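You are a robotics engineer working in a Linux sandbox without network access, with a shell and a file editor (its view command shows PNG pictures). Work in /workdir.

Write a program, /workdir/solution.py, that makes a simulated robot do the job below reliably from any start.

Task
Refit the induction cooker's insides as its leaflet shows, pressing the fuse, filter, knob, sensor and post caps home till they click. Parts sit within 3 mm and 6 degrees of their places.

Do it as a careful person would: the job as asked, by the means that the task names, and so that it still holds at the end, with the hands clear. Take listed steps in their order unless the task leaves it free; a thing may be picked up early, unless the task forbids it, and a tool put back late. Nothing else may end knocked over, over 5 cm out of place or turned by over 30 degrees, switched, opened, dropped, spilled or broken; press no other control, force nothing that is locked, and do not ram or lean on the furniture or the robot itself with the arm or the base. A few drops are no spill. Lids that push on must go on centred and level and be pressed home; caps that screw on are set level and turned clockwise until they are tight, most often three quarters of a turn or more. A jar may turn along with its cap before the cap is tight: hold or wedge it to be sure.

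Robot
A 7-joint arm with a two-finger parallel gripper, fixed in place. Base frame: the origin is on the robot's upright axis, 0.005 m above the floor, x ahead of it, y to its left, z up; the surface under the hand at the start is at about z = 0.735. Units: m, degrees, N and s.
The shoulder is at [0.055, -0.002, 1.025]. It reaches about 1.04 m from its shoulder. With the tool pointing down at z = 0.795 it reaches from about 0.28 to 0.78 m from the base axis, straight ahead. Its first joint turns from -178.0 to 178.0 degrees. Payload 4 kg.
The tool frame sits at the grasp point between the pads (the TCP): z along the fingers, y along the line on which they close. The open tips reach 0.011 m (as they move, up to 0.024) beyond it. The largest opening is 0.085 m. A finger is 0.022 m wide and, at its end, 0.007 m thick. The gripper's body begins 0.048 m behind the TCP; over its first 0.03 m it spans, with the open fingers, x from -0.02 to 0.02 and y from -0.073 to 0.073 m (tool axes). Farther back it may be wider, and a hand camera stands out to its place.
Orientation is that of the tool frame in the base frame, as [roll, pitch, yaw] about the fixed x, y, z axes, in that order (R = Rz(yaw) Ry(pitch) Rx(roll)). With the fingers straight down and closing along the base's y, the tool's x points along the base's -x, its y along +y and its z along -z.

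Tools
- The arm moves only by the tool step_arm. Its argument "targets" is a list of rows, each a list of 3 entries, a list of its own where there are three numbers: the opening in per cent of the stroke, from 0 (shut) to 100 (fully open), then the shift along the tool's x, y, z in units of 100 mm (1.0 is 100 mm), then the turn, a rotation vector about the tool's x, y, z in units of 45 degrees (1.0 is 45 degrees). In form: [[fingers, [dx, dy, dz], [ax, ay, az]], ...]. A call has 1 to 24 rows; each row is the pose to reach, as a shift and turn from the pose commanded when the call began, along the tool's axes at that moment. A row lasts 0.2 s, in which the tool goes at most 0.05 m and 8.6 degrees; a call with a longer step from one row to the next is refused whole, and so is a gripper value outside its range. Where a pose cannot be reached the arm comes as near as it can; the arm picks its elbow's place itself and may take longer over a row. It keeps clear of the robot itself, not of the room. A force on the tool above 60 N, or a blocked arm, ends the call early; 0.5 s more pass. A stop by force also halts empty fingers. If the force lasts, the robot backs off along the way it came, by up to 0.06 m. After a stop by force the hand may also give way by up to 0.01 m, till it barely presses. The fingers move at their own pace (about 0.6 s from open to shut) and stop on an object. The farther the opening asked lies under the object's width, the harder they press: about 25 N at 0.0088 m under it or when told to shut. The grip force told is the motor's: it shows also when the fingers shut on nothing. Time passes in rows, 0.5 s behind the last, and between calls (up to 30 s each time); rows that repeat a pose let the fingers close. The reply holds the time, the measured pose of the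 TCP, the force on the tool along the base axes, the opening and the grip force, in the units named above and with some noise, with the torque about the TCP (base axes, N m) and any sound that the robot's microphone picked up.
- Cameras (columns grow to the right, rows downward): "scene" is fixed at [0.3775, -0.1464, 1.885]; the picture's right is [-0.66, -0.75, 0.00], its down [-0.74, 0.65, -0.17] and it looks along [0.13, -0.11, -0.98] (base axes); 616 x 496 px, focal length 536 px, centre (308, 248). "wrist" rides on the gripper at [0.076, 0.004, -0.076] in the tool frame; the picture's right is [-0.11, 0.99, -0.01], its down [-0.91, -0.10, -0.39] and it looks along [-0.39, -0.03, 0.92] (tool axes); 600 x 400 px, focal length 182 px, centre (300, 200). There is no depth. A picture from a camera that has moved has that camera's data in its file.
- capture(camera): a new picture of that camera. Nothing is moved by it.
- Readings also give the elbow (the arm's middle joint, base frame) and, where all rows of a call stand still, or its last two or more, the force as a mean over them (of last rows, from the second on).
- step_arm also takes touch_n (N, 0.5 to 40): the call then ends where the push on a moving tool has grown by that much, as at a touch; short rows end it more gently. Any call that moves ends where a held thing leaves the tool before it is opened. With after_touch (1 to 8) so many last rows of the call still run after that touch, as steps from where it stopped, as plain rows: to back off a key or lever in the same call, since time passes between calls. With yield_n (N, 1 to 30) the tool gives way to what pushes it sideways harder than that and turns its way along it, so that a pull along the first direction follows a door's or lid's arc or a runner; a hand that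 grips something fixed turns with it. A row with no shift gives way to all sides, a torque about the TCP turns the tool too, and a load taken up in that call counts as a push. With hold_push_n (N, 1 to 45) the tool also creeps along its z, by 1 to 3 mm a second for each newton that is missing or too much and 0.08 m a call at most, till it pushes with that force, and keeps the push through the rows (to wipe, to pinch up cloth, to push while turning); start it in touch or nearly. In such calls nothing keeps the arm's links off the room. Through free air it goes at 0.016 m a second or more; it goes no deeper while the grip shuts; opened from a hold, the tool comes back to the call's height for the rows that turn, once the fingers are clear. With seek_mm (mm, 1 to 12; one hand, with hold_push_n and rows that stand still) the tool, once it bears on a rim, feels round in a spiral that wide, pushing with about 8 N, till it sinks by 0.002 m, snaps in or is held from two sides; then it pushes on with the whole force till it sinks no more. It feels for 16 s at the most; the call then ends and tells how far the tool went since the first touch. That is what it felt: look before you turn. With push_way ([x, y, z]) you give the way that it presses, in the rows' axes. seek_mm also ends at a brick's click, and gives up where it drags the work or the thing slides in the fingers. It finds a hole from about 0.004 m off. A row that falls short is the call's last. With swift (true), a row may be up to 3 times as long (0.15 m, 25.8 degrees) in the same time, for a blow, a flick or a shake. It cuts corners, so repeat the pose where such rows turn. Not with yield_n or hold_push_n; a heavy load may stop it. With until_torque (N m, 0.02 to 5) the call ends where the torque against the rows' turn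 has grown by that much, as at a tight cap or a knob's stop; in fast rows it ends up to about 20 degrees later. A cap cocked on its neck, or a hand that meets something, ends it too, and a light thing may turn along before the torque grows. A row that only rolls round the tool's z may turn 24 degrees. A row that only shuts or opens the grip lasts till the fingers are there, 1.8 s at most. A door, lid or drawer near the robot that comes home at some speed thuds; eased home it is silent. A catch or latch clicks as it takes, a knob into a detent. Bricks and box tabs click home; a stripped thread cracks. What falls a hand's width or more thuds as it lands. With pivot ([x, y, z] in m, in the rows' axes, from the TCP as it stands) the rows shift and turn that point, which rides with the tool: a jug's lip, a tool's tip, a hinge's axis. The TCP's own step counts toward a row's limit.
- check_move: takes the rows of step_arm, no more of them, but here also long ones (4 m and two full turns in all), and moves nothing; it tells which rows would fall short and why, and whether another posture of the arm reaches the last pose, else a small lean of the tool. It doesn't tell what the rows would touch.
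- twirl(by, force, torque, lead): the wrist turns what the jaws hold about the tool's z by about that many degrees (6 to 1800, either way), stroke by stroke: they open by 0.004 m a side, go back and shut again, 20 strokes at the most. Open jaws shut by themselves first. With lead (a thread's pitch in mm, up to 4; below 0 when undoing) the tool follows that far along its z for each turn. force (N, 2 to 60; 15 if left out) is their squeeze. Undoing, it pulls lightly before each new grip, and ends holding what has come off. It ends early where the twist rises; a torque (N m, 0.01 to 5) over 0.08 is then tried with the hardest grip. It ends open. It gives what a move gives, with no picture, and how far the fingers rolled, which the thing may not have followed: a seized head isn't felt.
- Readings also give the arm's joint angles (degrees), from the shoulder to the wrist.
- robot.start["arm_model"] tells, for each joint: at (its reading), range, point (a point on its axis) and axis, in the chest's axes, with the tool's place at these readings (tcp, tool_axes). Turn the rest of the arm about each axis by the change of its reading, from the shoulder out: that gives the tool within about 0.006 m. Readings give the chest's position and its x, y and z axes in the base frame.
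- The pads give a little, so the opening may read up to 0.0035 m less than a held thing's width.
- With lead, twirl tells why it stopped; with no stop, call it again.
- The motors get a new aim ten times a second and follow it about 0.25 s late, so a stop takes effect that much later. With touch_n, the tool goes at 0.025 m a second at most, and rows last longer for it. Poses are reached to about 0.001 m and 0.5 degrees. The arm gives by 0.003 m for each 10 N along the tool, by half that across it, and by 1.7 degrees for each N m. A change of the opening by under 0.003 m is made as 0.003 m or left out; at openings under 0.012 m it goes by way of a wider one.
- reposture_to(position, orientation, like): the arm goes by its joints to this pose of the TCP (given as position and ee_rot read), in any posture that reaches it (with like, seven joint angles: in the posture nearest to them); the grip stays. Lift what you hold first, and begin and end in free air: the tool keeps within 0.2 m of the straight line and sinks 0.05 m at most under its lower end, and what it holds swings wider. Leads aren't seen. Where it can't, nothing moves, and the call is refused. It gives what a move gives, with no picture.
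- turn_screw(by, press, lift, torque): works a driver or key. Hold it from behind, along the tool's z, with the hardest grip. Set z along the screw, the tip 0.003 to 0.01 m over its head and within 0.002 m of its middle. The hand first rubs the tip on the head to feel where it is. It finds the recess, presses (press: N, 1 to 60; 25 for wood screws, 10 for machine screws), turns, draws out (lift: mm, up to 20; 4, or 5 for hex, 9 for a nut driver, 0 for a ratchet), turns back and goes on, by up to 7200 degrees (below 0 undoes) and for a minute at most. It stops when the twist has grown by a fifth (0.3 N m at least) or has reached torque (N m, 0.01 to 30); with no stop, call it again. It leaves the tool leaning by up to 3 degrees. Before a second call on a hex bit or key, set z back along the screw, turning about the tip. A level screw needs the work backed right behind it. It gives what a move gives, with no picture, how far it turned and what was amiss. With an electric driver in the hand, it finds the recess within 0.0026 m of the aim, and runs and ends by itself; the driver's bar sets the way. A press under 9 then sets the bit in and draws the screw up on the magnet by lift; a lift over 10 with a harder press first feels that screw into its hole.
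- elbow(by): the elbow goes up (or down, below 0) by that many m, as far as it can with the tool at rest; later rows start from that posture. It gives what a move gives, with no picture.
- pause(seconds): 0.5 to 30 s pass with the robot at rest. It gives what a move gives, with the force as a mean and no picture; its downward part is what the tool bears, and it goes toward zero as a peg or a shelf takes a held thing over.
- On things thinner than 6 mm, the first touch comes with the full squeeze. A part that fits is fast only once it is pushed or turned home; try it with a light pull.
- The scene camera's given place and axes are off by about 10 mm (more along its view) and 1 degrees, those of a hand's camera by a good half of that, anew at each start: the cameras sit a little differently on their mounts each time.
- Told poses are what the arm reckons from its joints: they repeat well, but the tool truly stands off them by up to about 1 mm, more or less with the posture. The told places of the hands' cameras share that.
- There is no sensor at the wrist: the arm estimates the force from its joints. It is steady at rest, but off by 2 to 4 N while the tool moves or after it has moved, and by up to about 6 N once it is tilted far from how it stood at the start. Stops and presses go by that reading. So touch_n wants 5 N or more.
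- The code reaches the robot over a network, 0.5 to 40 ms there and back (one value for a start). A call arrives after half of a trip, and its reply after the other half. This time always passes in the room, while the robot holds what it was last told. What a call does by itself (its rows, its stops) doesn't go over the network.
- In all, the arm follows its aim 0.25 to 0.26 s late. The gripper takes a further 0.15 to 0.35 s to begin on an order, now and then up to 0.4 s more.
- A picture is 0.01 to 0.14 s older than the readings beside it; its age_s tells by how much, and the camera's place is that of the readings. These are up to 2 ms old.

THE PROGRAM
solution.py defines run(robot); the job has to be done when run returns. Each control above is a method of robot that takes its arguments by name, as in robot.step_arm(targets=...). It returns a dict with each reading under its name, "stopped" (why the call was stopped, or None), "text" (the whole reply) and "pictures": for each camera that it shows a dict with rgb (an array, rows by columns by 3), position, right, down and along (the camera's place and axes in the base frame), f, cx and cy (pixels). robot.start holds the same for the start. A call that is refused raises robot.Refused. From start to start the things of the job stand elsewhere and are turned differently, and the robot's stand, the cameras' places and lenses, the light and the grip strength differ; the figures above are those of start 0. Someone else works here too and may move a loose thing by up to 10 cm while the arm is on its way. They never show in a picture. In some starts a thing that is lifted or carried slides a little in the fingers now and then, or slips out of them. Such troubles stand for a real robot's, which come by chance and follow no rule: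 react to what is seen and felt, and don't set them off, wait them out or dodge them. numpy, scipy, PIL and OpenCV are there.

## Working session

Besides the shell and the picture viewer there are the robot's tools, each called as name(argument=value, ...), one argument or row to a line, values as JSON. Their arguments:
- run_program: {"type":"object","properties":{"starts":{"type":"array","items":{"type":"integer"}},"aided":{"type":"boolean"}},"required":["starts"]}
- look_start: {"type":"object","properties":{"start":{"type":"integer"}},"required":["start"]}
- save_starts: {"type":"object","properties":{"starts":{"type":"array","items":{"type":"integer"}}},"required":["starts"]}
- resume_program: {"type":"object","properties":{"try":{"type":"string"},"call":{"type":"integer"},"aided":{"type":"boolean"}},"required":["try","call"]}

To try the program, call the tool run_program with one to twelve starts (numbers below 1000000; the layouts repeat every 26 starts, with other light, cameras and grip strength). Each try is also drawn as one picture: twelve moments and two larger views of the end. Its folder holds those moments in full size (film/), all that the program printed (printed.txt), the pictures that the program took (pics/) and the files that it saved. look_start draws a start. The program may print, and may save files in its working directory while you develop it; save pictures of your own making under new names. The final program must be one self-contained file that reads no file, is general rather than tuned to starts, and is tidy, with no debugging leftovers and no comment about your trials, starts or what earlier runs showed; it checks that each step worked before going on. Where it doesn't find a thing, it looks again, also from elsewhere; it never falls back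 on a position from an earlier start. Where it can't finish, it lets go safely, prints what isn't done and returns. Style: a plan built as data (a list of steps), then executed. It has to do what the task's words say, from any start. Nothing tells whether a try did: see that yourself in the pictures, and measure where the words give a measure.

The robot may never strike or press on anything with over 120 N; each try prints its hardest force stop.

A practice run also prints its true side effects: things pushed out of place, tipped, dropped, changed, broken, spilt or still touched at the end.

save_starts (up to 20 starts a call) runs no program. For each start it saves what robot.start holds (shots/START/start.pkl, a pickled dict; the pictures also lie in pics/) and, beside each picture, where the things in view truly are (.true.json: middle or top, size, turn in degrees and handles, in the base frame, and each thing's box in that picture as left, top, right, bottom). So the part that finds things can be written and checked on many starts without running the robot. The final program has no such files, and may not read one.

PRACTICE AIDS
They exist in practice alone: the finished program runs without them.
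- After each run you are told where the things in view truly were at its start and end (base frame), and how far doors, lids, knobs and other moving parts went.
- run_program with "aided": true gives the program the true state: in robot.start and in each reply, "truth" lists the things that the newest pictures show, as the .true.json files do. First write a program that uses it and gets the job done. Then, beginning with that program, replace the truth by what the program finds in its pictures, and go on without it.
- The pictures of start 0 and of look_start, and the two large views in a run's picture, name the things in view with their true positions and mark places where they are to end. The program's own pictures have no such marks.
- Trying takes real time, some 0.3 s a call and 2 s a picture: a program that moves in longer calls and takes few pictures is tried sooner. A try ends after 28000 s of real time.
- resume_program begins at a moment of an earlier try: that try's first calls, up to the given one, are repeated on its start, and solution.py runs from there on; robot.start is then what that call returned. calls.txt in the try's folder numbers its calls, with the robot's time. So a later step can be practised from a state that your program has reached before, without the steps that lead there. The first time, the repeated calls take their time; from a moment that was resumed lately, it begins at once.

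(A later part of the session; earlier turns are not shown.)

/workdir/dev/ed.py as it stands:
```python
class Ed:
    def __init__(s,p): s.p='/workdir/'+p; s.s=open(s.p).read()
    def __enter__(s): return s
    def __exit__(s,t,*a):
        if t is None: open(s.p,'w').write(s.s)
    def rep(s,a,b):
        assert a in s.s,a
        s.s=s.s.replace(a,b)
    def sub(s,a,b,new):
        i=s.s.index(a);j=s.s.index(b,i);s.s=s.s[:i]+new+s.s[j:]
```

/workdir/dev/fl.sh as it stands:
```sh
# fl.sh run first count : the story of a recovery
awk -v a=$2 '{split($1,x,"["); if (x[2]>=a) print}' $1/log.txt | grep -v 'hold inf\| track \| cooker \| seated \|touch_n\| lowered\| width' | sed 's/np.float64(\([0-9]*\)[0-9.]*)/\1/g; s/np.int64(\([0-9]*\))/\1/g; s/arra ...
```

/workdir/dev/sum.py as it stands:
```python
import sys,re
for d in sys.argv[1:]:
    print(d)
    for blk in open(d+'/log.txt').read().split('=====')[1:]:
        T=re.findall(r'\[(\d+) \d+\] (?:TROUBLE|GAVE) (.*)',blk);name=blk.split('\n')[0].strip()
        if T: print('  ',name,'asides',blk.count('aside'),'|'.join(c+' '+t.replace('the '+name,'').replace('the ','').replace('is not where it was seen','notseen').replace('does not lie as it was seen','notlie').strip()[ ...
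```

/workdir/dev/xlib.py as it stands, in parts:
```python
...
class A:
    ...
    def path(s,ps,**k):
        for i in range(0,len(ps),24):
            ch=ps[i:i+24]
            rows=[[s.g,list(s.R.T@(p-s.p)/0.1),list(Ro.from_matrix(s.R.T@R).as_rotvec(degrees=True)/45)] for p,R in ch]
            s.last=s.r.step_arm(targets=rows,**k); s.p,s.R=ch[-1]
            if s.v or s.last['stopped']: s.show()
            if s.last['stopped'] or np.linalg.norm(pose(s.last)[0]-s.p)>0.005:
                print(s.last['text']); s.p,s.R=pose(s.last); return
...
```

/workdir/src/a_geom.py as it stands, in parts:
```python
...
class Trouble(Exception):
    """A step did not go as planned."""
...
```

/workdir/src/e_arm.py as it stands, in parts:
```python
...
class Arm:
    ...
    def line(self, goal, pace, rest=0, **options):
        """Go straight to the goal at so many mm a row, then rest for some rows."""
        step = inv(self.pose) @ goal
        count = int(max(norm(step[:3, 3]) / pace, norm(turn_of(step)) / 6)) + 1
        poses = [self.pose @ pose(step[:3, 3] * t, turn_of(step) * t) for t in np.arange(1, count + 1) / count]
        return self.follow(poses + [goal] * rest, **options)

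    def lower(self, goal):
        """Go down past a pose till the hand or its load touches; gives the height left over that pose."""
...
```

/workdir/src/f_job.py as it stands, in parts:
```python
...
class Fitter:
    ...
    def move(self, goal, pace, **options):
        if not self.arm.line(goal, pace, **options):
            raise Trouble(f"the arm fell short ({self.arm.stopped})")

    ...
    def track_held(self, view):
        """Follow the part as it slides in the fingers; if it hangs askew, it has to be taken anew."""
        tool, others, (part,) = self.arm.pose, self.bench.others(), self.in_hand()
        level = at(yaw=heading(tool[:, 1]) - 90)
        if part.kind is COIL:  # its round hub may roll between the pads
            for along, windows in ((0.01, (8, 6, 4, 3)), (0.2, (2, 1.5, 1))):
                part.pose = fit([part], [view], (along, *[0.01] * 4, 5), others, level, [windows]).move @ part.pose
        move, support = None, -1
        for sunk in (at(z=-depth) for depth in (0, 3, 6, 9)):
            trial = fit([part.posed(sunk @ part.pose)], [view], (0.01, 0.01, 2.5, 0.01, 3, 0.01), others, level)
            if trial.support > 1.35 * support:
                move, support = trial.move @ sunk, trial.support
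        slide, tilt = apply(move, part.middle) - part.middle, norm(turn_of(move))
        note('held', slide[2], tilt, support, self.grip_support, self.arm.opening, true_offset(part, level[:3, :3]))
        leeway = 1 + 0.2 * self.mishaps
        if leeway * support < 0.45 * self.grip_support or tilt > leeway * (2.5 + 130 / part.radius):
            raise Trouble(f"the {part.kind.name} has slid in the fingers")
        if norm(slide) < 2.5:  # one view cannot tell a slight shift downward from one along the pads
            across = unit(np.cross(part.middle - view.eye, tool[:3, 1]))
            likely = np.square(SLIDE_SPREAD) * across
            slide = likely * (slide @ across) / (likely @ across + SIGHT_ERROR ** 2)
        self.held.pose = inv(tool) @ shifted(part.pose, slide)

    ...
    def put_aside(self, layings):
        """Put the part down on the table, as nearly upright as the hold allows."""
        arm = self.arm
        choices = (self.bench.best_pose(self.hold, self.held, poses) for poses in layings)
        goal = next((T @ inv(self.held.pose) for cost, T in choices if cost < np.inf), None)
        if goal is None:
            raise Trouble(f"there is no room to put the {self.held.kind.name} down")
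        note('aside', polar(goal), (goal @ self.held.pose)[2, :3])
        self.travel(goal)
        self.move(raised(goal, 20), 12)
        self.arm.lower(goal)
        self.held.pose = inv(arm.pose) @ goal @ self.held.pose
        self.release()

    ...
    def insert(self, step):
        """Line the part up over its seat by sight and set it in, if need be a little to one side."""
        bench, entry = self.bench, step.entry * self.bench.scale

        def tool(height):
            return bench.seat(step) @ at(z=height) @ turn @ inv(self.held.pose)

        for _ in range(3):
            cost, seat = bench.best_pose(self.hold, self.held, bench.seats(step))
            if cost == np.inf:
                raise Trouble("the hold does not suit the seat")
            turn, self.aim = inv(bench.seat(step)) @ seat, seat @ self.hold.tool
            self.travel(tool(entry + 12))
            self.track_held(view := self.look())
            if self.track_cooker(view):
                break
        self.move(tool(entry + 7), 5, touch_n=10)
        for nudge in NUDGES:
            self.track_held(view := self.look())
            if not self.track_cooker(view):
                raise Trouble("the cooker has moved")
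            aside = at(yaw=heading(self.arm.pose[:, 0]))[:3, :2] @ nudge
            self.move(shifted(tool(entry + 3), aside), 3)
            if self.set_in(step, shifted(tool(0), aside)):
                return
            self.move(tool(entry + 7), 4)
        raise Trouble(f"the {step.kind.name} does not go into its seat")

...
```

```bash
cd /workdir && export OMP_NUM_THREADS=1 && cat > /tmp/e.py <<'E'
import sys; sys.path.insert(0,'dev')
from ed import Ed
with Ed('src/f_job.py') as e:
    e.rep('if trial.support > 1.35 * support:','if trial.support > min(1.35 * support, support + 0.12):')
    e.rep('''        self.move(tool(entry + 7), 5, touch_n=10)
''','''        if not any(self.arm.line(tool(entry + 7), 5, touch_n=force) for force in (10, 12, 14)):
            raise Trouble("something is in the way")
''')
    e.rep('''        self.arm.lower(goal)
        self.held.pose = inv''','''        for _ in range(3):  # the force reading is rough, so an early touch counts only if it recurs
            if arm.lower(goal) < 2:
                break
        self.held.pose = inv''')
E
python3 /tmp/e.py; sh dev/build.sh; sh dev/fl.sh runs/037_start57 60 22;  sh dev/fl.sh runs/037_start57 440 40
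```

```text
unused ['NAMES']
no such attr set() unused attr {'__getattr__'}
[64 39] inspect [1.5 0.55 0.75] [ 0.25 0.13 -0. ] [0. 0. 1.] 
[64 39] hold 16.466 2 ((36, 46, 0), ([ 2.73, 514.1 , 775.96, -15.49, 0. , 0. ]))
[78 40] >> step_arm {} stopped in row 5: the held thing left the tool; the commanded pose is now the measured one {}
[78 40] TROUBLE the arm fell short (stopped in row 5: the held thing left the tool; the commanded pose is now the measured one)
[95 50] inspect [1.51 0.56 0.75] [-0.83 -1.29 -0.48] [0. 0. 1.] 
[108 56] examine [1.65 0.71 0.73] [-0. -0. 1.] 
[108 56] hold 20.173 2 ((36, 46, 0), ([ 2.62, 513.14, 775.27, -15.2 , 0.05, -0.09]))
[127 56] held 0.833 0.088 0.772 0.771 36.500 
[130 56] held -0.241 0.410 0.796 0.771 36.500 
[138 57] ===== fuse
[144 57] inspect [1.54 0.84 0.7 ] [ 0.37 -0.03 -4.25] [-0. 0. 1.] 
[144 60] hold 132.568 14 ((9, 19, 30), ([ 15.55, 535.17, 776.45, 69.64, 28.13, -10.44]))
[163 61] held 0.681 3.085 0.654 0.546 9.500 
[166 61] held 0.750 2.869 0.581 0.546 9.500 
[171 61] >> step_arm {'hold_push_n': 16} None {'heard': 'snap'}
[171 61] pressed 16 [ 551.2 -264. 789.7] [ 0. 0.5 16.7]
[176 61] ===== filter
[182 61] inspect [1.27 0.82 0.45] [ 1.01 -0.68 -0. ] [-0. 0. 1.] 
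[182 62] hold 33.913 2 ((26, 36, 12), ([-13.93, 746.85, 777.61, 6.19, 1.29, -11.93]))
[199 62] held -0.165 1.133 0.459 0.494 26.200 
[202 62] held -0.530 0.509 0.434 0.494 26.200 
[210 63] pressing 5.247
[441 76] ===== coil
[446 76] inspect [1.34 0.77 0.57] [ 0.21 -1.11 0.02] [-0. 0. 1.] 
[446 77] hold 97.103 1 ((32, 42, 60), ([-45.49, 831.02, 771.06, -10.33, -10.76, -59.03]))
[464 77] held -2.827 0.495 0.365 0.503 31.500 
[467 78] held -1.449 2.611 0.437 0.503 31.500 
[472 78] rubbed [-1.2 -0.79 2.89] [ 2.1 -4.1 8.1]
[476 78] held -0.574 2.129 0.431 0.503 31.500 
[482 78] rubbed [-1.54 -0.21 2.63] [ 1.3 -3.2 8.4]
[484 78] >> step_arm {} stopped in row 4: the held thing left the tool; the commanded pose is now the measured one {}
[484 78] TROUBLE the arm fell short (stopped in row 4: the held thing left the tool; the commanded pose is now the measured one)
[486 78] straighten [-67.5, 36.8, -79.0, 88.5, 36.1, 84.7, 55.4]
[490 80] ===== heat sensor
[494 80] inspect [1.47 0.86 0.71] [-0.45 -0.48 0. ] [-0. 0. 1.] 
[494 82] hold 28.541 24 ((22, 32, 0), ([-56.52, 662.75, 773.74, -0.48, -0. , 0. ]))
[513 82] held 0.175 1.320 0.639 0.554 21.700 
[516 82] held -0.102 1.518 0.590 0.554 21.700 
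[524 84] pressing 5.068
[530 84] >> step_arm {'hold_push_n': 16} None {'heard': 'snap'}
[530 84] pressed 16 [ 620.1 -210.5 838.5] [ 0.2 -0.2 16.4]
[535 84] ===== post cap
[539 85] inspect [1.59 0.9 0.69] [ 0.03 -1.02 0. ] [-0. 0. 1.] 
[539 86] hold 24.322 24 ((16, 26, 6), ([-42.33, 626.49, 768.15, -2.67, -0.28, -5.99]))
[556 87] held -0.439 1.326 0.491 0.532 17.100 
[559 87] held 0.059 1.090 0.503 0.532 17.100 
[567 88] ===== post cap
[572 88] inspect [1.54 0.89 0.65] [-0.1 0.61 0. ] [-0. 0. 1.] 
[572 89] hold 18.686 24 ((16, 26, 0), ([-11.06, 392.67, 767.14, -0.94, -0. , 0. ]))
[589 89] held -0.261 0.352 0.565 0.567 17.100 
[592 90] held 0.159 0.482 0.562 0.567 17.100 
[600 91] pressing 7.225
[606 91] >> step_arm {'hold_push_n': 16} None {'heard': 'snap'}
[606 91] pressed 16 [ 528.2 -221.1 830.4] [-0.4 1. 16.4]
[611 91] ===== post cap
[615 92] inspect [1.53 0.89 0.63] [-0.09 0.85 -0. ] [ 0. -0. 1.] 
[615 93] hold 19.481 24 ((16, 26, 0), ([-20.09, 396. , 767.13, 5.09, -0. , -0. ]))
[632 93] held 0.746 0.227 0.474 0.535 16.700 
[635 93] held 0.137 0.297 0.488 0.535 16.700 
[643 95] pressing 8.566
[649 95] >> step_arm {'hold_push_n': 16} None {'heard': 'snap'}
[649 95] pressed 16 [ 633.4 -119.3 830.7] [ 3.2 -0.8 16. ]
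```

View /workdir/runs/037_start57/film.png

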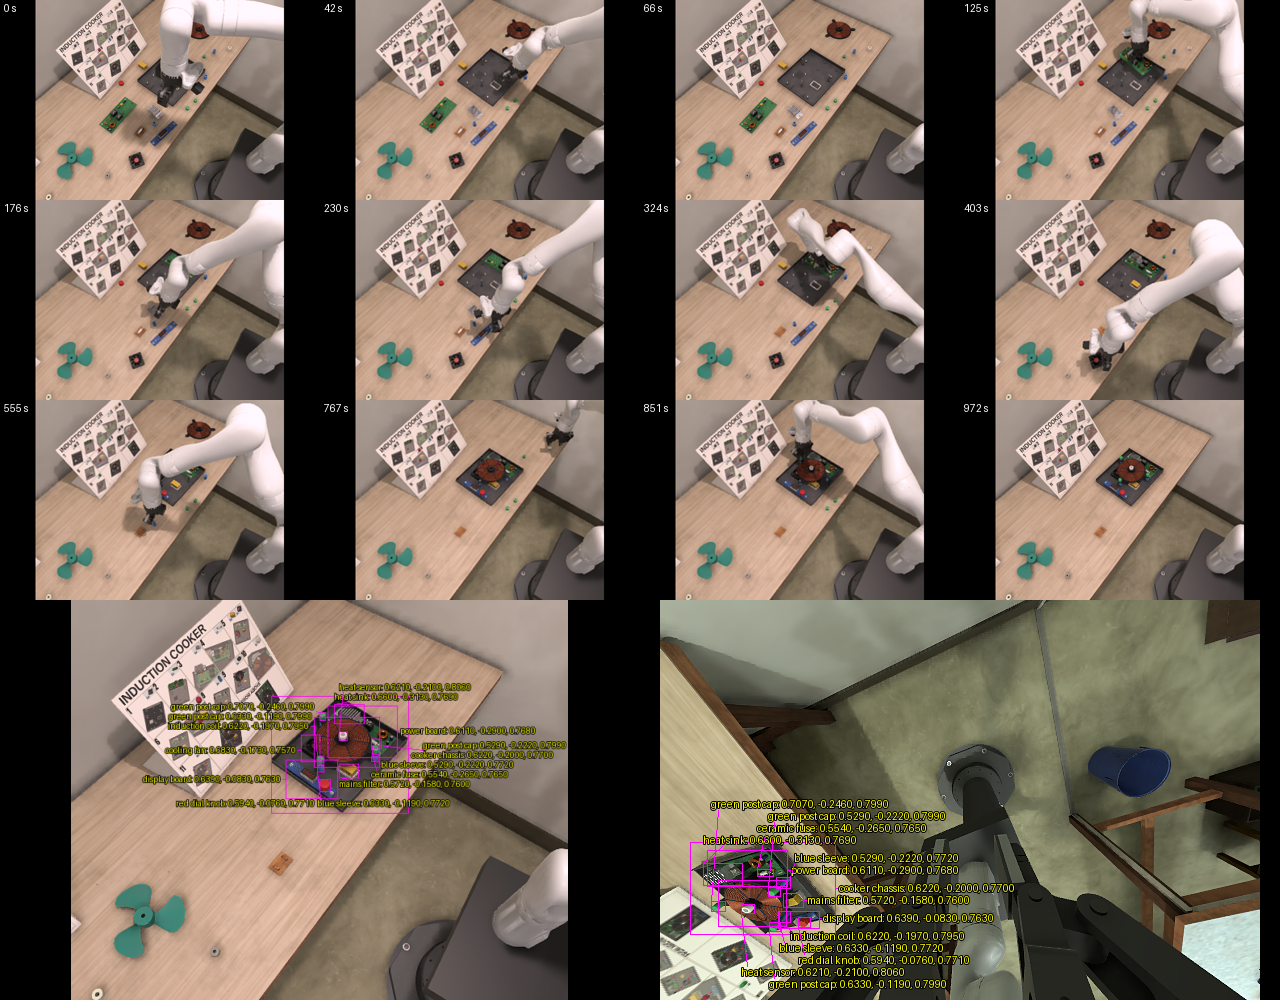

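run_program(
  starts=[64,65,66,67,68,69,70,71,72,73,74,75],
)

```text
start 64: the program ran to its end; ended at 920 s after 646 calls; force stops 0; side effects: none; picture: runs/038_start64/film.png
truly, at the start (base frame, m): cooker chassis middle [0.441, -0.421, 0.763], turned -124.0 degrees; power board middle [0.762, -0.303, 0.746], turned -146.0 degrees; heat sink middle [0.659, -0.25, 0.744], turned 46.0 degrees; cooling fan middle [0.711, -0.098, 0.741], turned 127.0 degrees; display board middle [0.453, -0.128, 0.741], turned -141.0 degrees; induction coil middle [0.26, -0.778, 0.741], turned -166.0 degrees; blue sleeve middle [0.514, -0.626, 0.746], turned -26.0 degrees; blue sleeve middle [0.228, -0.542, 0.746], turned -71.0 degrees; blue sleeve middle [0.209, -0.574, 0.746], turned -106.0 degrees; ceramic fuse middle [0.562, -0.227, 0.745], turned -143.0 degrees; mains filter middle [0.126, -0.685, 0.744], turned 138.0 degrees; red dial knob middle [0.491, -0.259, 0.739], turned 31.0 degrees; heat sensor middle [0.067, -0.651, 0.741], turned -99.0 degrees; green post cap middle [0.128, -0.606, 0.739], turned -130.0 degrees; green post cap middle [0.245, -0.36, 0.739], turned -127.0 degrees; green post cap middle [0.549, -0.126, 0.739], turned 47.0 degrees
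truly, at the end (base frame, m): cooker chassis middle [0.441, -0.421, 0.763], turned -124.0 degrees; power board middle [0.519, -0.474, 0.761], turned -125.0 degrees; heat sink middle [0.564, -0.439, 0.762], turned -125.0 degrees; cooling fan middle [0.443, -0.351, 0.749], turned 146.0 degrees; display board middle [0.337, -0.35, 0.756], turned -124.0 degrees; induction coil middle [0.438, -0.418, 0.79], turned -124.0 degrees; blue sleeve middle [0.417, -0.519, 0.765], turned -48.0 degrees; blue sleeve middle [0.369, -0.371, 0.765], turned -81.0 degrees; ceramic fuse middle [0.47, -0.515, 0.758], turned 55.0 degrees; mains filter middle [0.377, -0.448, 0.753], turned 56.0 degrees; red dial knob middle [0.31, -0.39, 0.764], turned -122.0 degrees; heat sensor middle [0.449, -0.426, 0.801], turned -56.0 degrees; green post cap middle [0.369, -0.372, 0.794], turned -93.0 degrees; green post cap middle [0.417, -0.519, 0.794], turned -147.0 degrees; green post cap middle [0.523, -0.363, 0.794], turned 82.0 degrees
Mishap: the arm fell short (stopped in row 5: the held thing left the tool; the commanded pose is now the measured one).
All parts are fitted.

start 65: the program ran to its end; ended at 872 s after 640 calls; force stops 0; side effects: none; picture: runs/038_start65/film.png
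truly, at the start (base frame, m): cooker chassis middle [0.475, -0.442, 0.775], turned -133.0 degrees; power board middle [0.657, -0.297, 0.76], turned -121.0 degrees; heat sink middle [0.562, -0.239, 0.758], turned -126.0 degrees; cooling fan middle [0.512, -0.146, 0.755], turned -101.0 degrees; display board middle [0.401, -0.174, 0.756], turned -122.0 degrees; induction coil middle [0.235, -0.797, 0.755], turned -52.0 degrees; blue sleeve middle [0.359, -0.292, 0.76], turned -163.0 degrees; blue sleeve middle [0.18, -0.547, 0.76], turned -18.0 degrees; blue sleeve middle [0.334, -0.588, 0.76], turned -169.0 degrees; ceramic fuse middle [0.121, -0.547, 0.759], turned 148.0 degrees; mains filter middle [0.26, -0.364, 0.758], turned -180.0 degrees; red dial knob middle [0.546, 0.009, 0.754], turned -163.0 degrees; heat sensor middle [0.18, -0.447, 0.755], turned 17.0 degrees; green post cap middle [0.093, -0.62, 0.754], turned 3.0 degrees; green post cap middle [0.628, -0.175, 0.754], turned -32.0 degrees; green post cap middle [0.215, -0.619, 0.754], turned 109.0 degrees
truly, at the end (base frame, m): cooker chassis middle [0.475, -0.441, 0.775], turned -133.0 degrees; power board middle [0.535, -0.498, 0.773], turned -133.0 degrees; heat sink middle [0.579, -0.474, 0.774], turned -134.0 degrees; cooling fan middle [0.486, -0.38, 0.763], turned 46.0 degrees; display board middle [0.394, -0.364, 0.769], turned -133.0 degrees; induction coil middle [0.472, -0.439, 0.799], turned -133.0 degrees; blue sleeve middle [0.44, -0.523, 0.777], turned 179.0 degrees; blue sleeve middle [0.418, -0.387, 0.777], turned -145.0 degrees; ceramic fuse middle [0.487, -0.527, 0.771], turned 47.0 degrees; mains filter middle [0.415, -0.456, 0.766], turned 46.0 degrees; red dial knob middle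 [0.364, -0.395, 0.776], turned 63.0 degrees; heat sensor middle [0.481, -0.447, 0.808], turned 49.0 degrees; green post cap middle [0.44, -0.523, 0.803], turned -35.0 degrees; green post cap middle [0.555, -0.402, 0.803], turned 13.0 degrees; green post cap middle [0.419, -0.388, 0.803], turned 140.0 degrees; fuse rest middle [0.121, -0.547, 0.753], turned -31.0 degrees
Mishap: the fan has slid in the fingers.
All parts are fitted.

start 66: the program ran to its end; ended at 1013 s after 713 calls; force stops 0; side effects: none; picture: runs/038_start66/film.png
truly, at the start (base frame, m): cooker chassis middle [0.474, -0.413, 0.766], turned -137.0 degrees; power board middle [0.788, -0.347, 0.751], turned 113.0 degrees; heat sink middle [0.606, -0.287, 0.749], turned 27.0 degrees; cooling fan middle [0.672, -0.178, 0.746], turned -108.0 degrees; display board middle [0.505, -0.135, 0.746], turned -109.0 degrees; induction coil middle [0.259, -0.671, 0.746], turned -122.0 degrees; blue sleeve middle [0.124, -0.546, 0.751], turned 154.0 degrees; blue sleeve middle [0.395, -0.716, 0.751], turned -51.0 degrees; blue sleeve middle [0.545, -0.228, 0.751], turned 67.0 degrees; ceramic fuse middle [0.371, -0.229, 0.75], turned -23.0 degrees; mains filter middle [0.293, -0.311, 0.749], turned 30.0 degrees; red dial knob middle [0.62, -0.086, 0.744], turned -26.0 degrees; heat sensor middle [0.278, -0.495, 0.746], turned -7.0 degrees; green post cap middle [0.133, -0.481, 0.744], turned -173.0 degrees; green post cap middle [0.076, -0.597, 0.744], turned -36.0 degrees; green post cap middle [0.199, -0.556, 0.744], turned -161.0 degrees
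truly, at the end (base frame, m): cooker chassis middle [0.474, -0.413, 0.766], turned -137.0 degrees; power board middle [0.532, -0.475, 0.764], turned -137.0 degrees; heat sink middle [0.578, -0.454, 0.765], turned -137.0 degrees; cooling fan middle [0.491, -0.352, 0.754], turned -137.0 degrees; display board middle [0.397, -0.329, 0.76], turned -137.0 degrees; induction coil middle [0.473, -0.41, 0.79], turned -137.0 degrees; blue sleeve middle [0.422, -0.354, 0.768], turned -66.0 degrees; blue sleeve middle [0.433, -0.493, 0.768], turned 37.0 degrees; ceramic fuse middle [0.48, -0.502, 0.762], turned 43.0 degrees; mains filter middle [0.412, -0.424, 0.757], turned -137.0 degrees; red dial knob middle [0.365, -0.358, 0.767], turned -149.0 degrees; heat sensor middle [0.481, -0.419, 0.8], turned 8.0 degrees; green post cap middle [0.559, -0.378, 0.794], turned -68.0 degrees; green post cap middle [0.421, -0.355, 0.794], turned 5.0 degrees; green post cap middle [0.433, -0.494, 0.794], turned -172.0 degrees
Mishap: the heat sink does not go into its seat.
All parts are fitted.

start 67: the program ran to its end; ended at 1213 s after 801 calls; force stops 0; side effects: none; picture: runs/038_start67/film.png
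truly, at the start (base frame, m): cooker chassis middle [0.426, -0.539, 0.78], turned -151.0 degrees; power board middle [0.662, -0.422, 0.763], turned -164.0 degrees; heat sink middle [0.638, -0.335, 0.762], turned 9.0 degrees; cooling fan middle [0.717, -0.292, 0.758], turned 20.0 degrees; display board middle [0.449, -0.246, 0.758], turned -130.0 degrees; induction coil middle [0.206, -0.759, 0.758], turned -128.0 degrees; blue sleeve middle [0.088, -0.677, 0.763], turned -63.0 degrees; blue sleeve middle [0.246, -0.433, 0.763], turned -65.0 degrees; blue sleeve middle [-0.025, -0.669, 0.763], turned -82.0 degrees; ceramic fuse middle [0.658, -0.187, 0.762], turned -146.0 degrees; mains filter middle [0.165, -0.63, 0.761], turned -19.0 degrees; red dial knob middle [0.314, -0.376, 0.756], turned 13.0 degrees; heat sensor middle [0.498, -0.324, 0.758], turned 39.0 degrees; green post cap middle [0.082, -0.601, 0.756], turned -137.0 degrees; green post cap middle [0.124, -0.543, 0.756], turned 5.0 degrees; green post cap middle [0.042, -0.666, 0.756], turned -114.0 degrees
truly, at the end (base frame, m): cooker chassis middle [0.426, -0.539, 0.78], turned -150.0 degrees; power board middle [0.472, -0.619, 0.778], turned -151.0 degrees; heat sink middle [0.526, -0.608, 0.779], turned 30.0 degrees; cooling fan middle [0.459, -0.479, 0.766], turned -60.0 degrees; display board middle [0.366, -0.433, 0.773], turned -150.0 degrees; induction coil middle [0.425, -0.536, 0.806], turned -151.0 degrees; blue sleeve middle [0.364, -0.614, 0.782], turned 32.0 degrees; blue sleeve middle [0.384, -0.466, 0.782], turned -35.0 degrees; ceramic fuse middle [0.411, -0.634, 0.775], turned 29.0 degrees; mains filter middle [0.358, -0.536, 0.77], turned -151.0 degrees; red dial knob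 middle [0.325, -0.456, 0.781], turned 102.0 degrees; heat sensor middle [0.431, -0.548, 0.817], turned 9.0 degrees; green post cap middle [0.524, -0.524, 0.81], turned -53.0 degrees; green post cap middle [0.363, -0.615, 0.81], turned -32.0 degrees; green post cap middle [0.385, -0.465, 0.81], turned -60.0 degrees
Mishap: the arm was stopped on its way (stopped in row 15: the held thing left the tool; the commanded pose is now the measured one).
Mishap: the post cap has slid in the fingers.
All parts are fitted.

start 68: the program ran to its end; ended at 824 s after 602 calls; force stops 0; side effects: none; picture: runs/038_start68/film.png
truly, at the start (base frame, m): cooker chassis middle [0.376, -0.448, 0.774], turned -127.0 degrees; power board middle [0.588, -0.299, 0.758], turned -28.0 degrees; heat sink middle [0.617, -0.204, 0.757], turned -176.0 degrees; cooling fan middle [0.578, -0.04, 0.753], turned -34.0 degrees; display board middle [0.436, -0.219, 0.754], turned -143.0 degrees; induction coil middle [0.262, -0.664, 0.753], turned -142.0 degrees; blue sleeve middle [0.128, -0.489, 0.758], turned 41.0 degrees; blue sleeve middle [0.174, -0.584, 0.758], turned 92.0 degrees; blue sleeve middle [0.248, -0.314, 0.758], turned -4.0 degrees; ceramic fuse middle [0.639, -0.129, 0.757], turned 162.0 degrees; mains filter middle [0.075, -0.575, 0.756], turned -173.0 degrees; red dial knob middle [0.15, -0.543, 0.752], turned -128.0 degrees; heat sensor middle [0.206, -0.535, 0.753], turned -115.0 degrees; green post cap middle [0.161, -0.751, 0.752], turned 42.0 degrees; green post cap middle [0.681, -0.194, 0.752], turned -46.0 degrees; green post cap middle [0.318, -0.235, 0.752], turned 112.0 degrees
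truly, at the end (base frame, m): cooker chassis middle [0.376, -0.448, 0.774], turned -127.0 degrees; power board middle [0.445, -0.5, 0.772], turned -127.0 degrees; heat sink middle [0.487, -0.47, 0.773], turned 53.0 degrees; cooling fan middle [0.382, -0.384, 0.761], turned -37.0 degrees; display board middle [0.285, -0.379, 0.768], turned -127.0 degrees; induction coil middle [0.374, -0.446, 0.799], turned -127.0 degrees; blue sleeve middle [0.313, -0.4, 0.776], turned 67.0 degrees; blue sleeve middle [0.351, -0.536, 0.776], turned -11.0 degrees; ceramic fuse middle [0.398, -0.536, 0.77], turned 53.0 degrees; mains filter middle [0.316, -0.471, 0.764], turned -127.0 degrees; red dial knob middle [0.258, -0.414, 0.775], turned -167.0 degrees; heat sensor middle [0.384, -0.454, 0.808], turned -95.0 degrees; green post cap middle [0.313, -0.4, 0.802], turned 68.0 degrees; green post cap middle [0.35, -0.537, 0.802], turned -140.0 degrees; green post cap middle [0.454, -0.398, 0.802], turned -120.0 degrees
All parts are fitted.

start 69: the program ran to its end; ended at 815 s after 598 calls; force stops 0; side effects: none; picture: runs/038_start69/film.png
truly, at the start (base frame, m): cooker chassis middle [0.358, -0.509, 0.764], turned -127.0 degrees; power board middle [0.702, -0.341, 0.748], turned 39.0 degrees; heat sink middle [0.634, -0.254, 0.747], turned 49.0 degrees; cooling fan middle [0.576, -0.194, 0.743], turned -117.0 degrees; display board middle [0.474, -0.193, 0.744], turned -136.0 degrees; induction coil middle [0.242, -0.816, 0.743], turned -76.0 degrees; blue sleeve middle [0.09, -0.526, 0.748], turned 145.0 degrees; blue sleeve middle [-0.007, -0.652, 0.748], turned -134.0 degrees; blue sleeve middle [0.211, -0.399, 0.748], turned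 35.0 degrees; ceramic fuse middle [0.607, -0.103, 0.747], turned 113.0 degrees; mains filter middle [0.71, -0.219, 0.746], turned 17.0 degrees; red dial knob middle [0.53, -0.297, 0.742], turned -163.0 degrees; heat sensor middle [0.048, -0.616, 0.743], turned -110.0 degrees; green post cap middle [0.193, -0.651, 0.742], turned 50.0 degrees; green post cap middle [0.039, -0.658, 0.742], turned 46.0 degrees; green post cap middle [0.144, -0.545, 0.742], turned -31.0 degrees
truly, at the end (base frame, m): cooker chassis middle [0.358, -0.509, 0.764], turned -127.0 degrees; power board middle [0.428, -0.56, 0.762], turned -127.0 degrees; heat sink middle [0.47, -0.53, 0.763], turned -127.0 degrees; cooling fan middle [0.363, -0.444, 0.751], turned -126.0 degrees; display board middle [0.266, -0.44, 0.758], turned -127.0 degrees; induction coil middle [0.356, -0.507, 0.789], turned -127.0 degrees; blue sleeve middle [0.437, -0.459, 0.766], turned -174.0 degrees; blue sleeve middle [0.294, -0.461, 0.766], turned -99.0 degrees; blue sleeve middle [0.333, -0.599, 0.766], turned 41.0 degrees; ceramic fuse middle [0.382, -0.597, 0.76], turned 53.0 degrees; mains filter middle [0.298, -0.532, 0.754], turned -127.0 degrees; red dial knob middle [0.239, -0.475, 0.765], turned 98.0 degrees; heat sensor middle [0.366, -0.515, 0.799], turned -83.0 degrees; green post cap middle [0.333, -0.599, 0.793], turned 19.0 degrees; green post cap middle [0.294, -0.461, 0.793], turned 82.0 degrees; green post cap middle [0.436, -0.459, 0.793], turned -77.0 degrees
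All parts are fitted.

start 70: the program ran to its end; ended at 868 s after 624 calls; force stops 0; side effects: none; picture: runs/038_start70/film.png
truly, at the start (base frame, m): cooker chassis middle [0.555, -0.166, 0.766], turned -103.0 degrees; power board middle [0.711, 0.164, 0.749], turned -82.0 degrees; heat sink middle [0.591, 0.036, 0.747], turned -94.0 degrees; cooling fan middle [0.582, 0.254, 0.744], turned 80.0 degrees; display board middle [0.406, 0.116, 0.744], turned -96.0 degrees; induction coil middle [0.57, -0.43, 0.744], turned -95.0 degrees; blue sleeve middle [0.382, -0.441, 0.749], turned 170.0 degrees; blue sleeve middle [0.437, -0.398, 0.749], turned 1.0 degrees; blue sleeve middle [0.383, -0.072, 0.749], turned 56.0 degrees; ceramic fuse middle [0.492, 0.036, 0.748], turned 71.0 degrees; mains filter middle [0.496, 0.174, 0.747], turned -38.0 degrees; red dial knob middle [0.58, 0.18, 0.742], turned -34.0 degrees; heat sensor middle [0.364, -0.216, 0.744], turned -55.0 degrees; green post cap middle [0.405, -0.598, 0.742], turned -155.0 degrees; green post cap middle [0.394, -0.376, 0.742], turned -37.0 degrees; green post cap middle [0.355, -0.483, 0.742], turned -72.0 degrees
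truly, at the end (base frame, m): cooker chassis middle [0.556, -0.166, 0.766], turned -103.0 degrees; power board middle [0.646, -0.187, 0.764], turned -103.0 degrees; heat sink middle [0.674, -0.139, 0.765], turned -103.0 degrees; cooling fan middle [0.533, -0.102, 0.752], turned 77.0 degrees; display board middle [0.436, -0.138, 0.759], turned -103.0 degrees; induction coil middle [0.553, -0.165, 0.792], turned -103.0 degrees; blue sleeve middle [0.569, -0.264, 0.768], turned -159.0 degrees; blue sleeve middle [0.473, -0.147, 0.768], turned 20.0 degrees; ceramic fuse middle [0.615, -0.242, 0.761], turned -103.0 degrees; mains filter middle [0.507, -0.214, 0.755], turned -103.0 degrees; red dial knob middle [0.425, -0.184, 0.767], turned -146.0 degrees; heat sensor middle [0.566, -0.168, 0.803], turned -42.0 degrees; green post cap middle [0.569, -0.264, 0.796], turned -154.0 degrees; green post cap middle [0.611, -0.084, 0.796], turned 54.0 degrees; green post cap middle [0.473, -0.147, 0.796], turned -23.0 degrees
Mishap: the filter does not lie as it was seen.
All parts are fitted.

start 71: the program ran to its end; ended at 822 s after 603 calls; force stops 0; side effects: none; picture: runs/038_start71/film.png
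truly, at the start (base frame, m): cooker chassis middle [0.433, -0.395, 0.762], turned -149.0 degrees; power board middle [0.748, -0.262, 0.746], turned -158.0 degrees; heat sink middle [0.666, -0.177, 0.745], turned -171.0 degrees; cooling fan middle [0.685, -0.03, 0.742], turned 60.0 degrees; display board middle [0.497, -0.12, 0.742], turned -127.0 degrees; induction coil middle [0.321, -0.757, 0.742], turned 130.0 degrees; blue sleeve middle [0.499, -0.587, 0.746], turned -31.0 degrees; blue sleeve middle [0.207, -0.402, 0.746], turned -14.0 degrees; blue sleeve middle [0.013, -0.604, 0.746], turned -155.0 degrees; ceramic fuse middle [0.584, -0.202, 0.745], turned 70.0 degrees; mains filter middle [0.52, -0.205, 0.745], turned 36.0 degrees; red dial knob middle [0.22, -0.456, 0.74], turned -91.0 degrees; heat sensor middle [0.291, -0.48, 0.742], turned -90.0 degrees; green post cap middle [0.591, -0.124, 0.74], turned -74.0 degrees; green post cap middle [0.237, -0.487, 0.74], turned -155.0 degrees; green post cap middle [0.125, -0.492, 0.74], turned 35.0 degrees
truly, at the end (base frame, m): cooker chassis middle [0.433, -0.395, 0.762], turned -149.0 degrees; power board middle [0.476, -0.467, 0.76], turned -149.0 degrees; heat sink middle [0.524, -0.455, 0.761], turned -149.0 degrees; cooling fan middle [0.46, -0.34, 0.749], turned 31.0 degrees; display board middle [0.375, -0.3, 0.756], turned -149.0 degrees; induction coil middle [0.432, -0.392, 0.785], turned -149.0 degrees; blue sleeve middle [0.378, -0.466, 0.764], turned -26.0 degrees; blue sleeve middle [0.394, -0.329, 0.764], turned -113.0 degrees; ceramic fuse middle [0.422, -0.482, 0.757], turned 31.0 degrees; mains filter middle [0.371, -0.394, 0.752], turned 31.0 degrees; red dial knob middle [0.338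, -0.322, 0.762], turned 19.0 degrees; heat sensor middle [0.438, -0.403, 0.795], turned -67.0 degrees; green post cap middle [0.378, -0.465, 0.789], turned 164.0 degrees; green post cap middle [0.521, -0.378, 0.789], turned -98.0 degrees; green post cap middle [0.393, -0.329, 0.789], turned 71.0 degrees
Mishap: the fan does not lie as it was seen.
All parts are fitted.

start 72: the program ran to its end; ended at 904 s after 613 calls; force stops 0; side effects: none; picture: runs/038_start72/film.png
truly, at the start (base frame, m): cooker chassis middle [0.369, -0.482, 0.777], turned -123.0 degrees; power board middle [0.6, -0.332, 0.76], turned -129.0 degrees; heat sink middle [0.467, -0.226, 0.759], turned -154.0 degrees; cooling fan middle [0.581, -0.128, 0.755], turned 174.0 degrees; display board middle [0.375, -0.22, 0.756], turned -134.0 degrees; induction coil middle [0.181, -0.751, 0.755], turned -37.0 degrees; blue sleeve middle [0.187, -0.571, 0.761], turned 163.0 degrees; blue sleeve middle [0.25, -0.656, 0.761], turned 158.0 degrees; blue sleeve middle [0.28, -0.285, 0.761], turned -162.0 degrees; ceramic fuse middle [0.059, -0.608, 0.759], turned -95.0 degrees; mains filter middle [0.131, -0.432, 0.759], turned 170.0 degrees; red dial knob middle [0.616, -0.487, 0.754], turned 64.0 degrees; heat sensor middle [0.566, -0.246, 0.755], turned 68.0 degrees; green post cap middle [0.014, -0.655, 0.754], turned -79.0 degrees; green post cap middle [0.081, -0.474, 0.754], turned 54.0 degrees; green post cap middle [-0.011, -0.582, 0.754], turned 86.0 degrees
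truly, at the end (base frame, m): cooker chassis middle [0.332, -0.493, 0.777], turned -121.0 degrees; power board middle [0.41, -0.539, 0.775], turned -121.0 degrees; heat sink middle [0.45, -0.504, 0.776], turned 59.0 degrees; cooling fan middle [0.33, -0.425, 0.764], turned 149.0 degrees; display board middle [0.228, -0.43, 0.77], turned -121.0 degrees; induction coil middle [0.328, -0.491, 0.803], turned -121.0 degrees; blue sleeve middle [0.408, -0.432, 0.779], turned -122.0 degrees; blue sleeve middle [0.314, -0.589, 0.779], turned -165.0 degrees; blue sleeve middle [0.26, -0.449, 0.779], turned 81.0 degrees; ceramic fuse middle [0.365, -0.582, 0.773], turned -121.0 degrees; mains filter middle [0.271, -0.523, 0.767], turned 59.0 degrees; red dial knob middle [0.204, -0.47, 0.778], turned 7.0 degrees; heat sensor middle [0.34, -0.498, 0.814], turned 38.0 degrees; green post cap middle [0.26, -0.45, 0.807], turned -29.0 degrees; green post cap middle [0.408, -0.432, 0.807], turned 17.0 degrees; green post cap middle [0.314, -0.589, 0.807], turned 92.0 degrees
All parts are fitted.

start 73: the program ran to its end; ended at 810 s after 584 calls; force stops 0; side effects: none; picture: runs/038_start73/film.png
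truly, at the start (base frame, m): cooker chassis middle [0.424, -0.514, 0.767], turned -156.0 degrees; power board middle [0.768, -0.318, 0.751], turned -180.0 degrees; heat sink middle [0.609, -0.221, 0.749], turned -142.0 degrees; cooling fan middle [0.506, -0.288, 0.746], turned 95.0 degrees; display board middle [0.422, -0.19, 0.746], turned -125.0 degrees; induction coil middle [0.231, -0.797, 0.746], turned -137.0 degrees; blue sleeve middle [0.009, -0.786, 0.751], turned 56.0 degrees; blue sleeve middle [0.535, -0.158, 0.751], turned -82.0 degrees; blue sleeve middle [0.123, -0.612, 0.751], turned -115.0 degrees; ceramic fuse middle [0.585, -0.133, 0.75], turned 39.0 degrees; mains filter middle [0.167, -0.591, 0.749], turned -99.0 degrees; red dial knob middle [0.057, -0.591, 0.744], turned 6.0 degrees; heat sensor middle [0.286, -0.377, 0.746], turned 39.0 degrees; green post cap middle [0.067, -0.631, 0.744], turned 72.0 degrees; green post cap middle [0.605, -0.425, 0.744], turned 69.0 degrees; green post cap middle [0.165, -0.513, 0.744], turned -112.0 degrees
truly, at the end (base frame, m): cooker chassis middle [0.424, -0.514, 0.767], turned -156.0 degrees; power board middle [0.461, -0.596, 0.765], turned -156.0 degrees; heat sink middle [0.514, -0.591, 0.766], turned -156.0 degrees; cooling fan middle [0.46, -0.458, 0.754], turned 25.0 degrees; display board middle [0.374, -0.405, 0.761], turned -156.0 degrees; induction coil middle [0.422, -0.511, 0.793], turned -156.0 degrees; blue sleeve middle [0.355, -0.582, 0.769], turned 86.0 degrees; blue sleeve middle [0.519, -0.507, 0.769], turned -115.0 degrees; blue sleeve middle [0.389, -0.438, 0.769], turned -79.0 degrees; mains filter middle [0.357, -0.505, 0.757], turned 24.0 degrees; red dial knob middle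 [0.332, -0.424, 0.768], turned 124.0 degrees; heat sensor middle [0.427, -0.523, 0.803], turned 45.0 degrees; green post cap middle [0.355, -0.582, 0.797], turned 18.0 degrees; green post cap middle [0.389, -0.438, 0.797], turned 63.0 degrees; green post cap middle [0.52, -0.508, 0.797], turned -39.0 degrees
All parts are fitted.

start 74: the program ran to its end; ended at 821 s after 588 calls; force stops 0; side effects: none; picture: runs/038_start74/film.png
truly, at the start (base frame, m): cooker chassis middle [0.337, -0.48, 0.781], turned -130.0 degrees; power board middle [0.625, -0.38, 0.764], turned 44.0 degrees; heat sink middle [0.488, -0.317, 0.763], turned -130.0 degrees; cooling fan middle [0.554, -0.23, 0.759], turned -39.0 degrees; display board middle [0.422, -0.176, 0.76], turned -148.0 degrees; induction coil middle [0.174, -0.812, 0.759], turned 73.0 degrees; blue sleeve middle [0.099, -0.598, 0.764], turned -38.0 degrees; blue sleeve middle [-0.004, -0.654, 0.764], turned 29.0 degrees; blue sleeve middle [0.187, -0.6, 0.764], turned 171.0 degrees; ceramic fuse middle [0.574, -0.124, 0.763], turned -131.0 degrees; mains filter middle [-0.066, -0.658, 0.762], turned -156.0 degrees; red dial knob middle [0.46, -0.211, 0.758], turned -152.0 degrees; heat sensor middle [0.115, -0.556, 0.759], turned 67.0 degrees; green post cap middle [0.268, -0.697, 0.758], turned 45.0 degrees; green post cap middle [-0.006, -0.758, 0.758], turned 102.0 degrees; green post cap middle [0.542, -0.598, 0.758], turned 36.0 degrees
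truly, at the end (base frame, m): cooker chassis middle [0.337, -0.48, 0.781], turned -130.0 degrees; power board middle [0.406, -0.538, 0.778], turned -130.0 degrees; heat sink middle [0.452, -0.51, 0.78], turned 50.0 degrees; cooling fan middle [0.347, -0.414, 0.767], turned -40.0 degrees; display board middle [0.245, -0.403, 0.774], turned -131.0 degrees; induction coil middle [0.334, -0.478, 0.806], turned -130.0 degrees; blue sleeve middle [0.304, -0.571, 0.783], turned -15.0 degrees; blue sleeve middle [0.274, -0.426, 0.783], turned 29.0 degrees; ceramic fuse middle [0.355, -0.573, 0.776], turned 50.0 degrees; mains filter middle [0.273, -0.5, 0.771], turned -130.0 degrees; red dial knob middle [0.215, -0.438, 0.781], turned 111.0 degrees; heat sensor middle [0.344, -0.487, 0.817], turned 90.0 degrees; green post cap middle [0.273, -0.426, 0.81], turned 68.0 degrees; green post cap middle [0.421, -0.433, 0.81], turned 92.0 degrees; green post cap middle [0.304, -0.571, 0.81], turned -16.0 degrees
All parts are fitted.

start 75: the program ran to its end; ended at 966 s after 675 calls; force stops 0; side effects: none; picture: runs/038_start75/film.png
truly, at the start (base frame, m): cooker chassis middle [0.525, -0.475, 0.78], turned -139.0 degrees; power board middle [0.81, -0.369, 0.763], turned -138.0 degrees; heat sink middle [0.657, -0.316, 0.762], turned -124.0 degrees; cooling fan middle [0.714, -0.081, 0.758], turned 136.0 degrees; display board middle [0.62, -0.167, 0.758], turned -133.0 degrees; induction coil middle [0.362, -0.697, 0.758], turned 24.0 degrees; blue sleeve middle [0.167, -0.66, 0.763], turned 122.0 degrees; blue sleeve middle [0.333, -0.41, 0.763], turned 124.0 degrees; blue sleeve middle [0.256, -0.631, 0.763], turned -156.0 degrees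; ceramic fuse middle [0.692, -0.199, 0.762], turned 128.0 degrees; mains filter middle [0.767, -0.193, 0.761], turned -95.0 degrees; red dial knob middle [0.502, -0.197, 0.756], turned -13.0 degrees; heat sensor middle [0.242, -0.492, 0.758], turned 131.0 degrees; green post cap middle [0.298, -0.457, 0.756], turned 142.0 degrees; green post cap middle [0.174, -0.611, 0.756], turned -36.0 degrees; green post cap middle [0.261, -0.547, 0.756], turned -113.0 degrees
truly, at the end (base frame, m): cooker chassis middle [0.525, -0.475, 0.78], turned -139.0 degrees; power board middle [0.587, -0.547, 0.778], turned -139.0 degrees; heat sink middle [0.639, -0.524, 0.779], turned -139.0 degrees; cooling fan middle [0.545, -0.408, 0.766], turned 41.0 degrees; display board middle [0.441, -0.38, 0.773], turned -139.0 degrees; induction coil middle [0.522, -0.472, 0.807], turned -139.0 degrees; blue sleeve middle [0.477, -0.565, 0.783], turned 147.0 degrees; blue sleeve middle [0.467, -0.41, 0.783], turned 149.0 degrees; ceramic fuse middle [0.528, -0.574, 0.776], turned 41.0 degrees; mains filter middle [0.455, -0.486, 0.77], turned -139.0 degrees; red dial knob middle [0.405, -0.412, 0.781], turned -124.0 degrees; heat sensor middle [0.531, -0.483, 0.818], turned 157.0 degrees; green post cap middle [0.476, -0.564, 0.812], turned 65.0 degrees; green post cap middle [0.467, -0.409, 0.812], turned 3.0 degrees; green post cap middle [0.62, -0.44, 0.812], turned -46.0 degrees
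Mishap: the filter does not lie as it was seen.
All parts are fitted.
```

```bash
cd /workdir && python3 dev/sum.py runs/038_* | grep -B1 asides | grep -v '^--'; awk '{split($1,x,"["); if (x[2]>=60 && x[2]<=260) print}' runs/038_start66/log.txt | grep 'held\|lowered\|rubbed\|=====\|TROUBLE\|seated' | sed 's/  */ /g' | cut -c1-90 | head -42; for d in runs/03[78]_*; do echo -n "$(grep -c "snap" $d/log.txt)/$(grep -c "pop" $d/log.txt) "; done
```

```text
runs/038_start64
   coil asides 0 397 arm fell short (stopped in row 5: 
runs/038_start65
   fan asides 0 188 has slid in fingers
runs/038_start66
   heat sink asides 1 138 does not go into its seat
runs/038_start67
   sleeve asides 2 330 arm was stopped on its way (stoppe
   post cap asides 1 626 has slid in fingers
runs/038_start70
   filter asides 0 140 notlie
runs/038_start71
   fan asides 0 180 notlie
runs/038_start75
   filter asides 0 141 notlie
[81 31] held 0.428 0.164 0.660 0.654 34.800 
[84 32] held -0.015 0.197 0.651 0.654 34.800 
[88 32] lowered [ 0.03 0.15 11.93] 0.100
[91 32] held 0.113 0.193 0.641 0.654 34.800 
[95 32] lowered [-0.24 -0.08 11.9 ] 1.500
[98 32] held -0.339 0.079 0.650 0.654 34.800 
[102 32] lowered [ 0.62 0.11 11.59] 0.500
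[105 32] held 0.226 0.018 0.663 0.654 34.800 
[109 32] lowered [-0.35 0.83 11.44] 0.600
[112 32] held 0.333 0.083 0.646 0.654 34.800 
[116 33] lowered [ 0.5 0.63 11.78] 1.300
[119 33] held -0.132 0.314 0.640 0.654 34.800 
[123 33] lowered [-0.25 0.22 11.65] 1.100
[126 33] held 0.264 0.619 0.633 0.654 34.800 
[130 33] lowered [-0.6 -0.37 11.65] 1.400
[133 33] held -0.227 0.301 0.642 0.654 34.800 
[137 33] lowered [-0.66 0.24 12.06] 0.000
[138 33] TROUBLE the heat sink does not go into its seat
[150 39] lowered [ 0.08 -0.05 0.52] 0.500
[156 39] seated [ 0.67 -0.91 -0.04] 4.777 0.072 0.214 0.178
[159 40] seated [ 0.56 -0.82 -0.03] 4.355 0.154 0.230 0.219
[201 51] held 0.664 0.201 0.780 0.819 34.800 
[204 52] held -0.147 0.417 0.807 0.819 34.800 
[208 52] lowered [0.61 0.11 0.31] 0.900
[212 52] seated [ 0.39 -0.12 0.22] 0.739 0.809 0.853 0.821
[212 52] ===== fuse
[235 55] held 0.272 0.962 0.671 0.612 9.200 
[238 55] held -1.548 2.670 0.594 0.612 9.200 
[242 55] lowered [-0.02 -0.38 0.67] 0.700
[246 55] seated [ 0.14 -0.41 -0.01] 0.747 0.845 0.761 0.733
[246 55] ===== filter
7/0 7/0 7/0 7/0 7/0 7/0 7/0 7/0 7/0 7/0 7/0 7/0 7/0 7/0 7/0 7/0 7/0 7/0 7/0 7/0 7/0 7/0 7/0 7/0 
```

```bash
cd /workdir && grep "survey heat sink" runs/038_start66/log.txt; awk '{split($1,x,"["); if (x[2]>=58 && x[2]<=75) print}' runs/038_start66/log.txt | sed 's/np.float64(\([0-9]*\)[0-9.]*)/\1/g; s/array//g; s/  */ /g' | cut -c1-120; for d in runs/03[78]_*; do grep -A5 "===== heat sink" $d/log.txt | grep 'track' | awk '{printf "%s ", $NF}'; echo -n "| "; done
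```

```text
[25 27] survey heat sink [0.76 0.73] [ 607.22 -287.21  749.23] [0. 0. 1.]
[59 30] cooker [-0.09 -0. -0.13] -0.006 0.836
[59 30] seated [-0.07 0.59 0.28] 0.797 0.739 0.551 0.553
[59 30] ===== heat sink
[64 31] inspect [1.23 0.4 0.62] [-6.83 -2.87 0. ] [ 0. -0. 1.] 
[64 31] hold 23.881 2 ((34, 44, 0), ([-28.23, 613.33, 772.76, 54.9 , -0. , -0. ]))
[67 31] track [ 600.26 -290.09 749.24] 0.724
[70 31] track [ 600.38 -289.98 749.21] 0.700
[73 31] track [ 600.4 -289.96 749.23] 0.658
[74 31] width 34.800 34.901
0.833 0.824 0.807 | 0.808 0.825 0.881 | 0.787 0.727 0.685 | 0.899 0.907 0.862 | 0.776 0.784 0.773 | 0.837 0.794 0.753 | 0.855 0.865 0.802 | 0.823 0.835 0.823 | 0.706 0.691 | 0.854 0.839 0.830 | 0.815 0.743 | 0.855 0.838 0.818 | 0.835 0.797 0.838 | 0.762 0.786 0.817 | 0.724 0.700 0.658 | 0.685 0.690 0.656 | 0.864 0.817 0.791 | 0.681 0.712 0.729 | 0.655 0.678 0.688 | 0.888 0.900 0.863 | 0.840 0.842 0.809 | 0.714 0.684 0.585 | 0.846 0.858 0.672 | 0.785 0.671 0.667 | 
```

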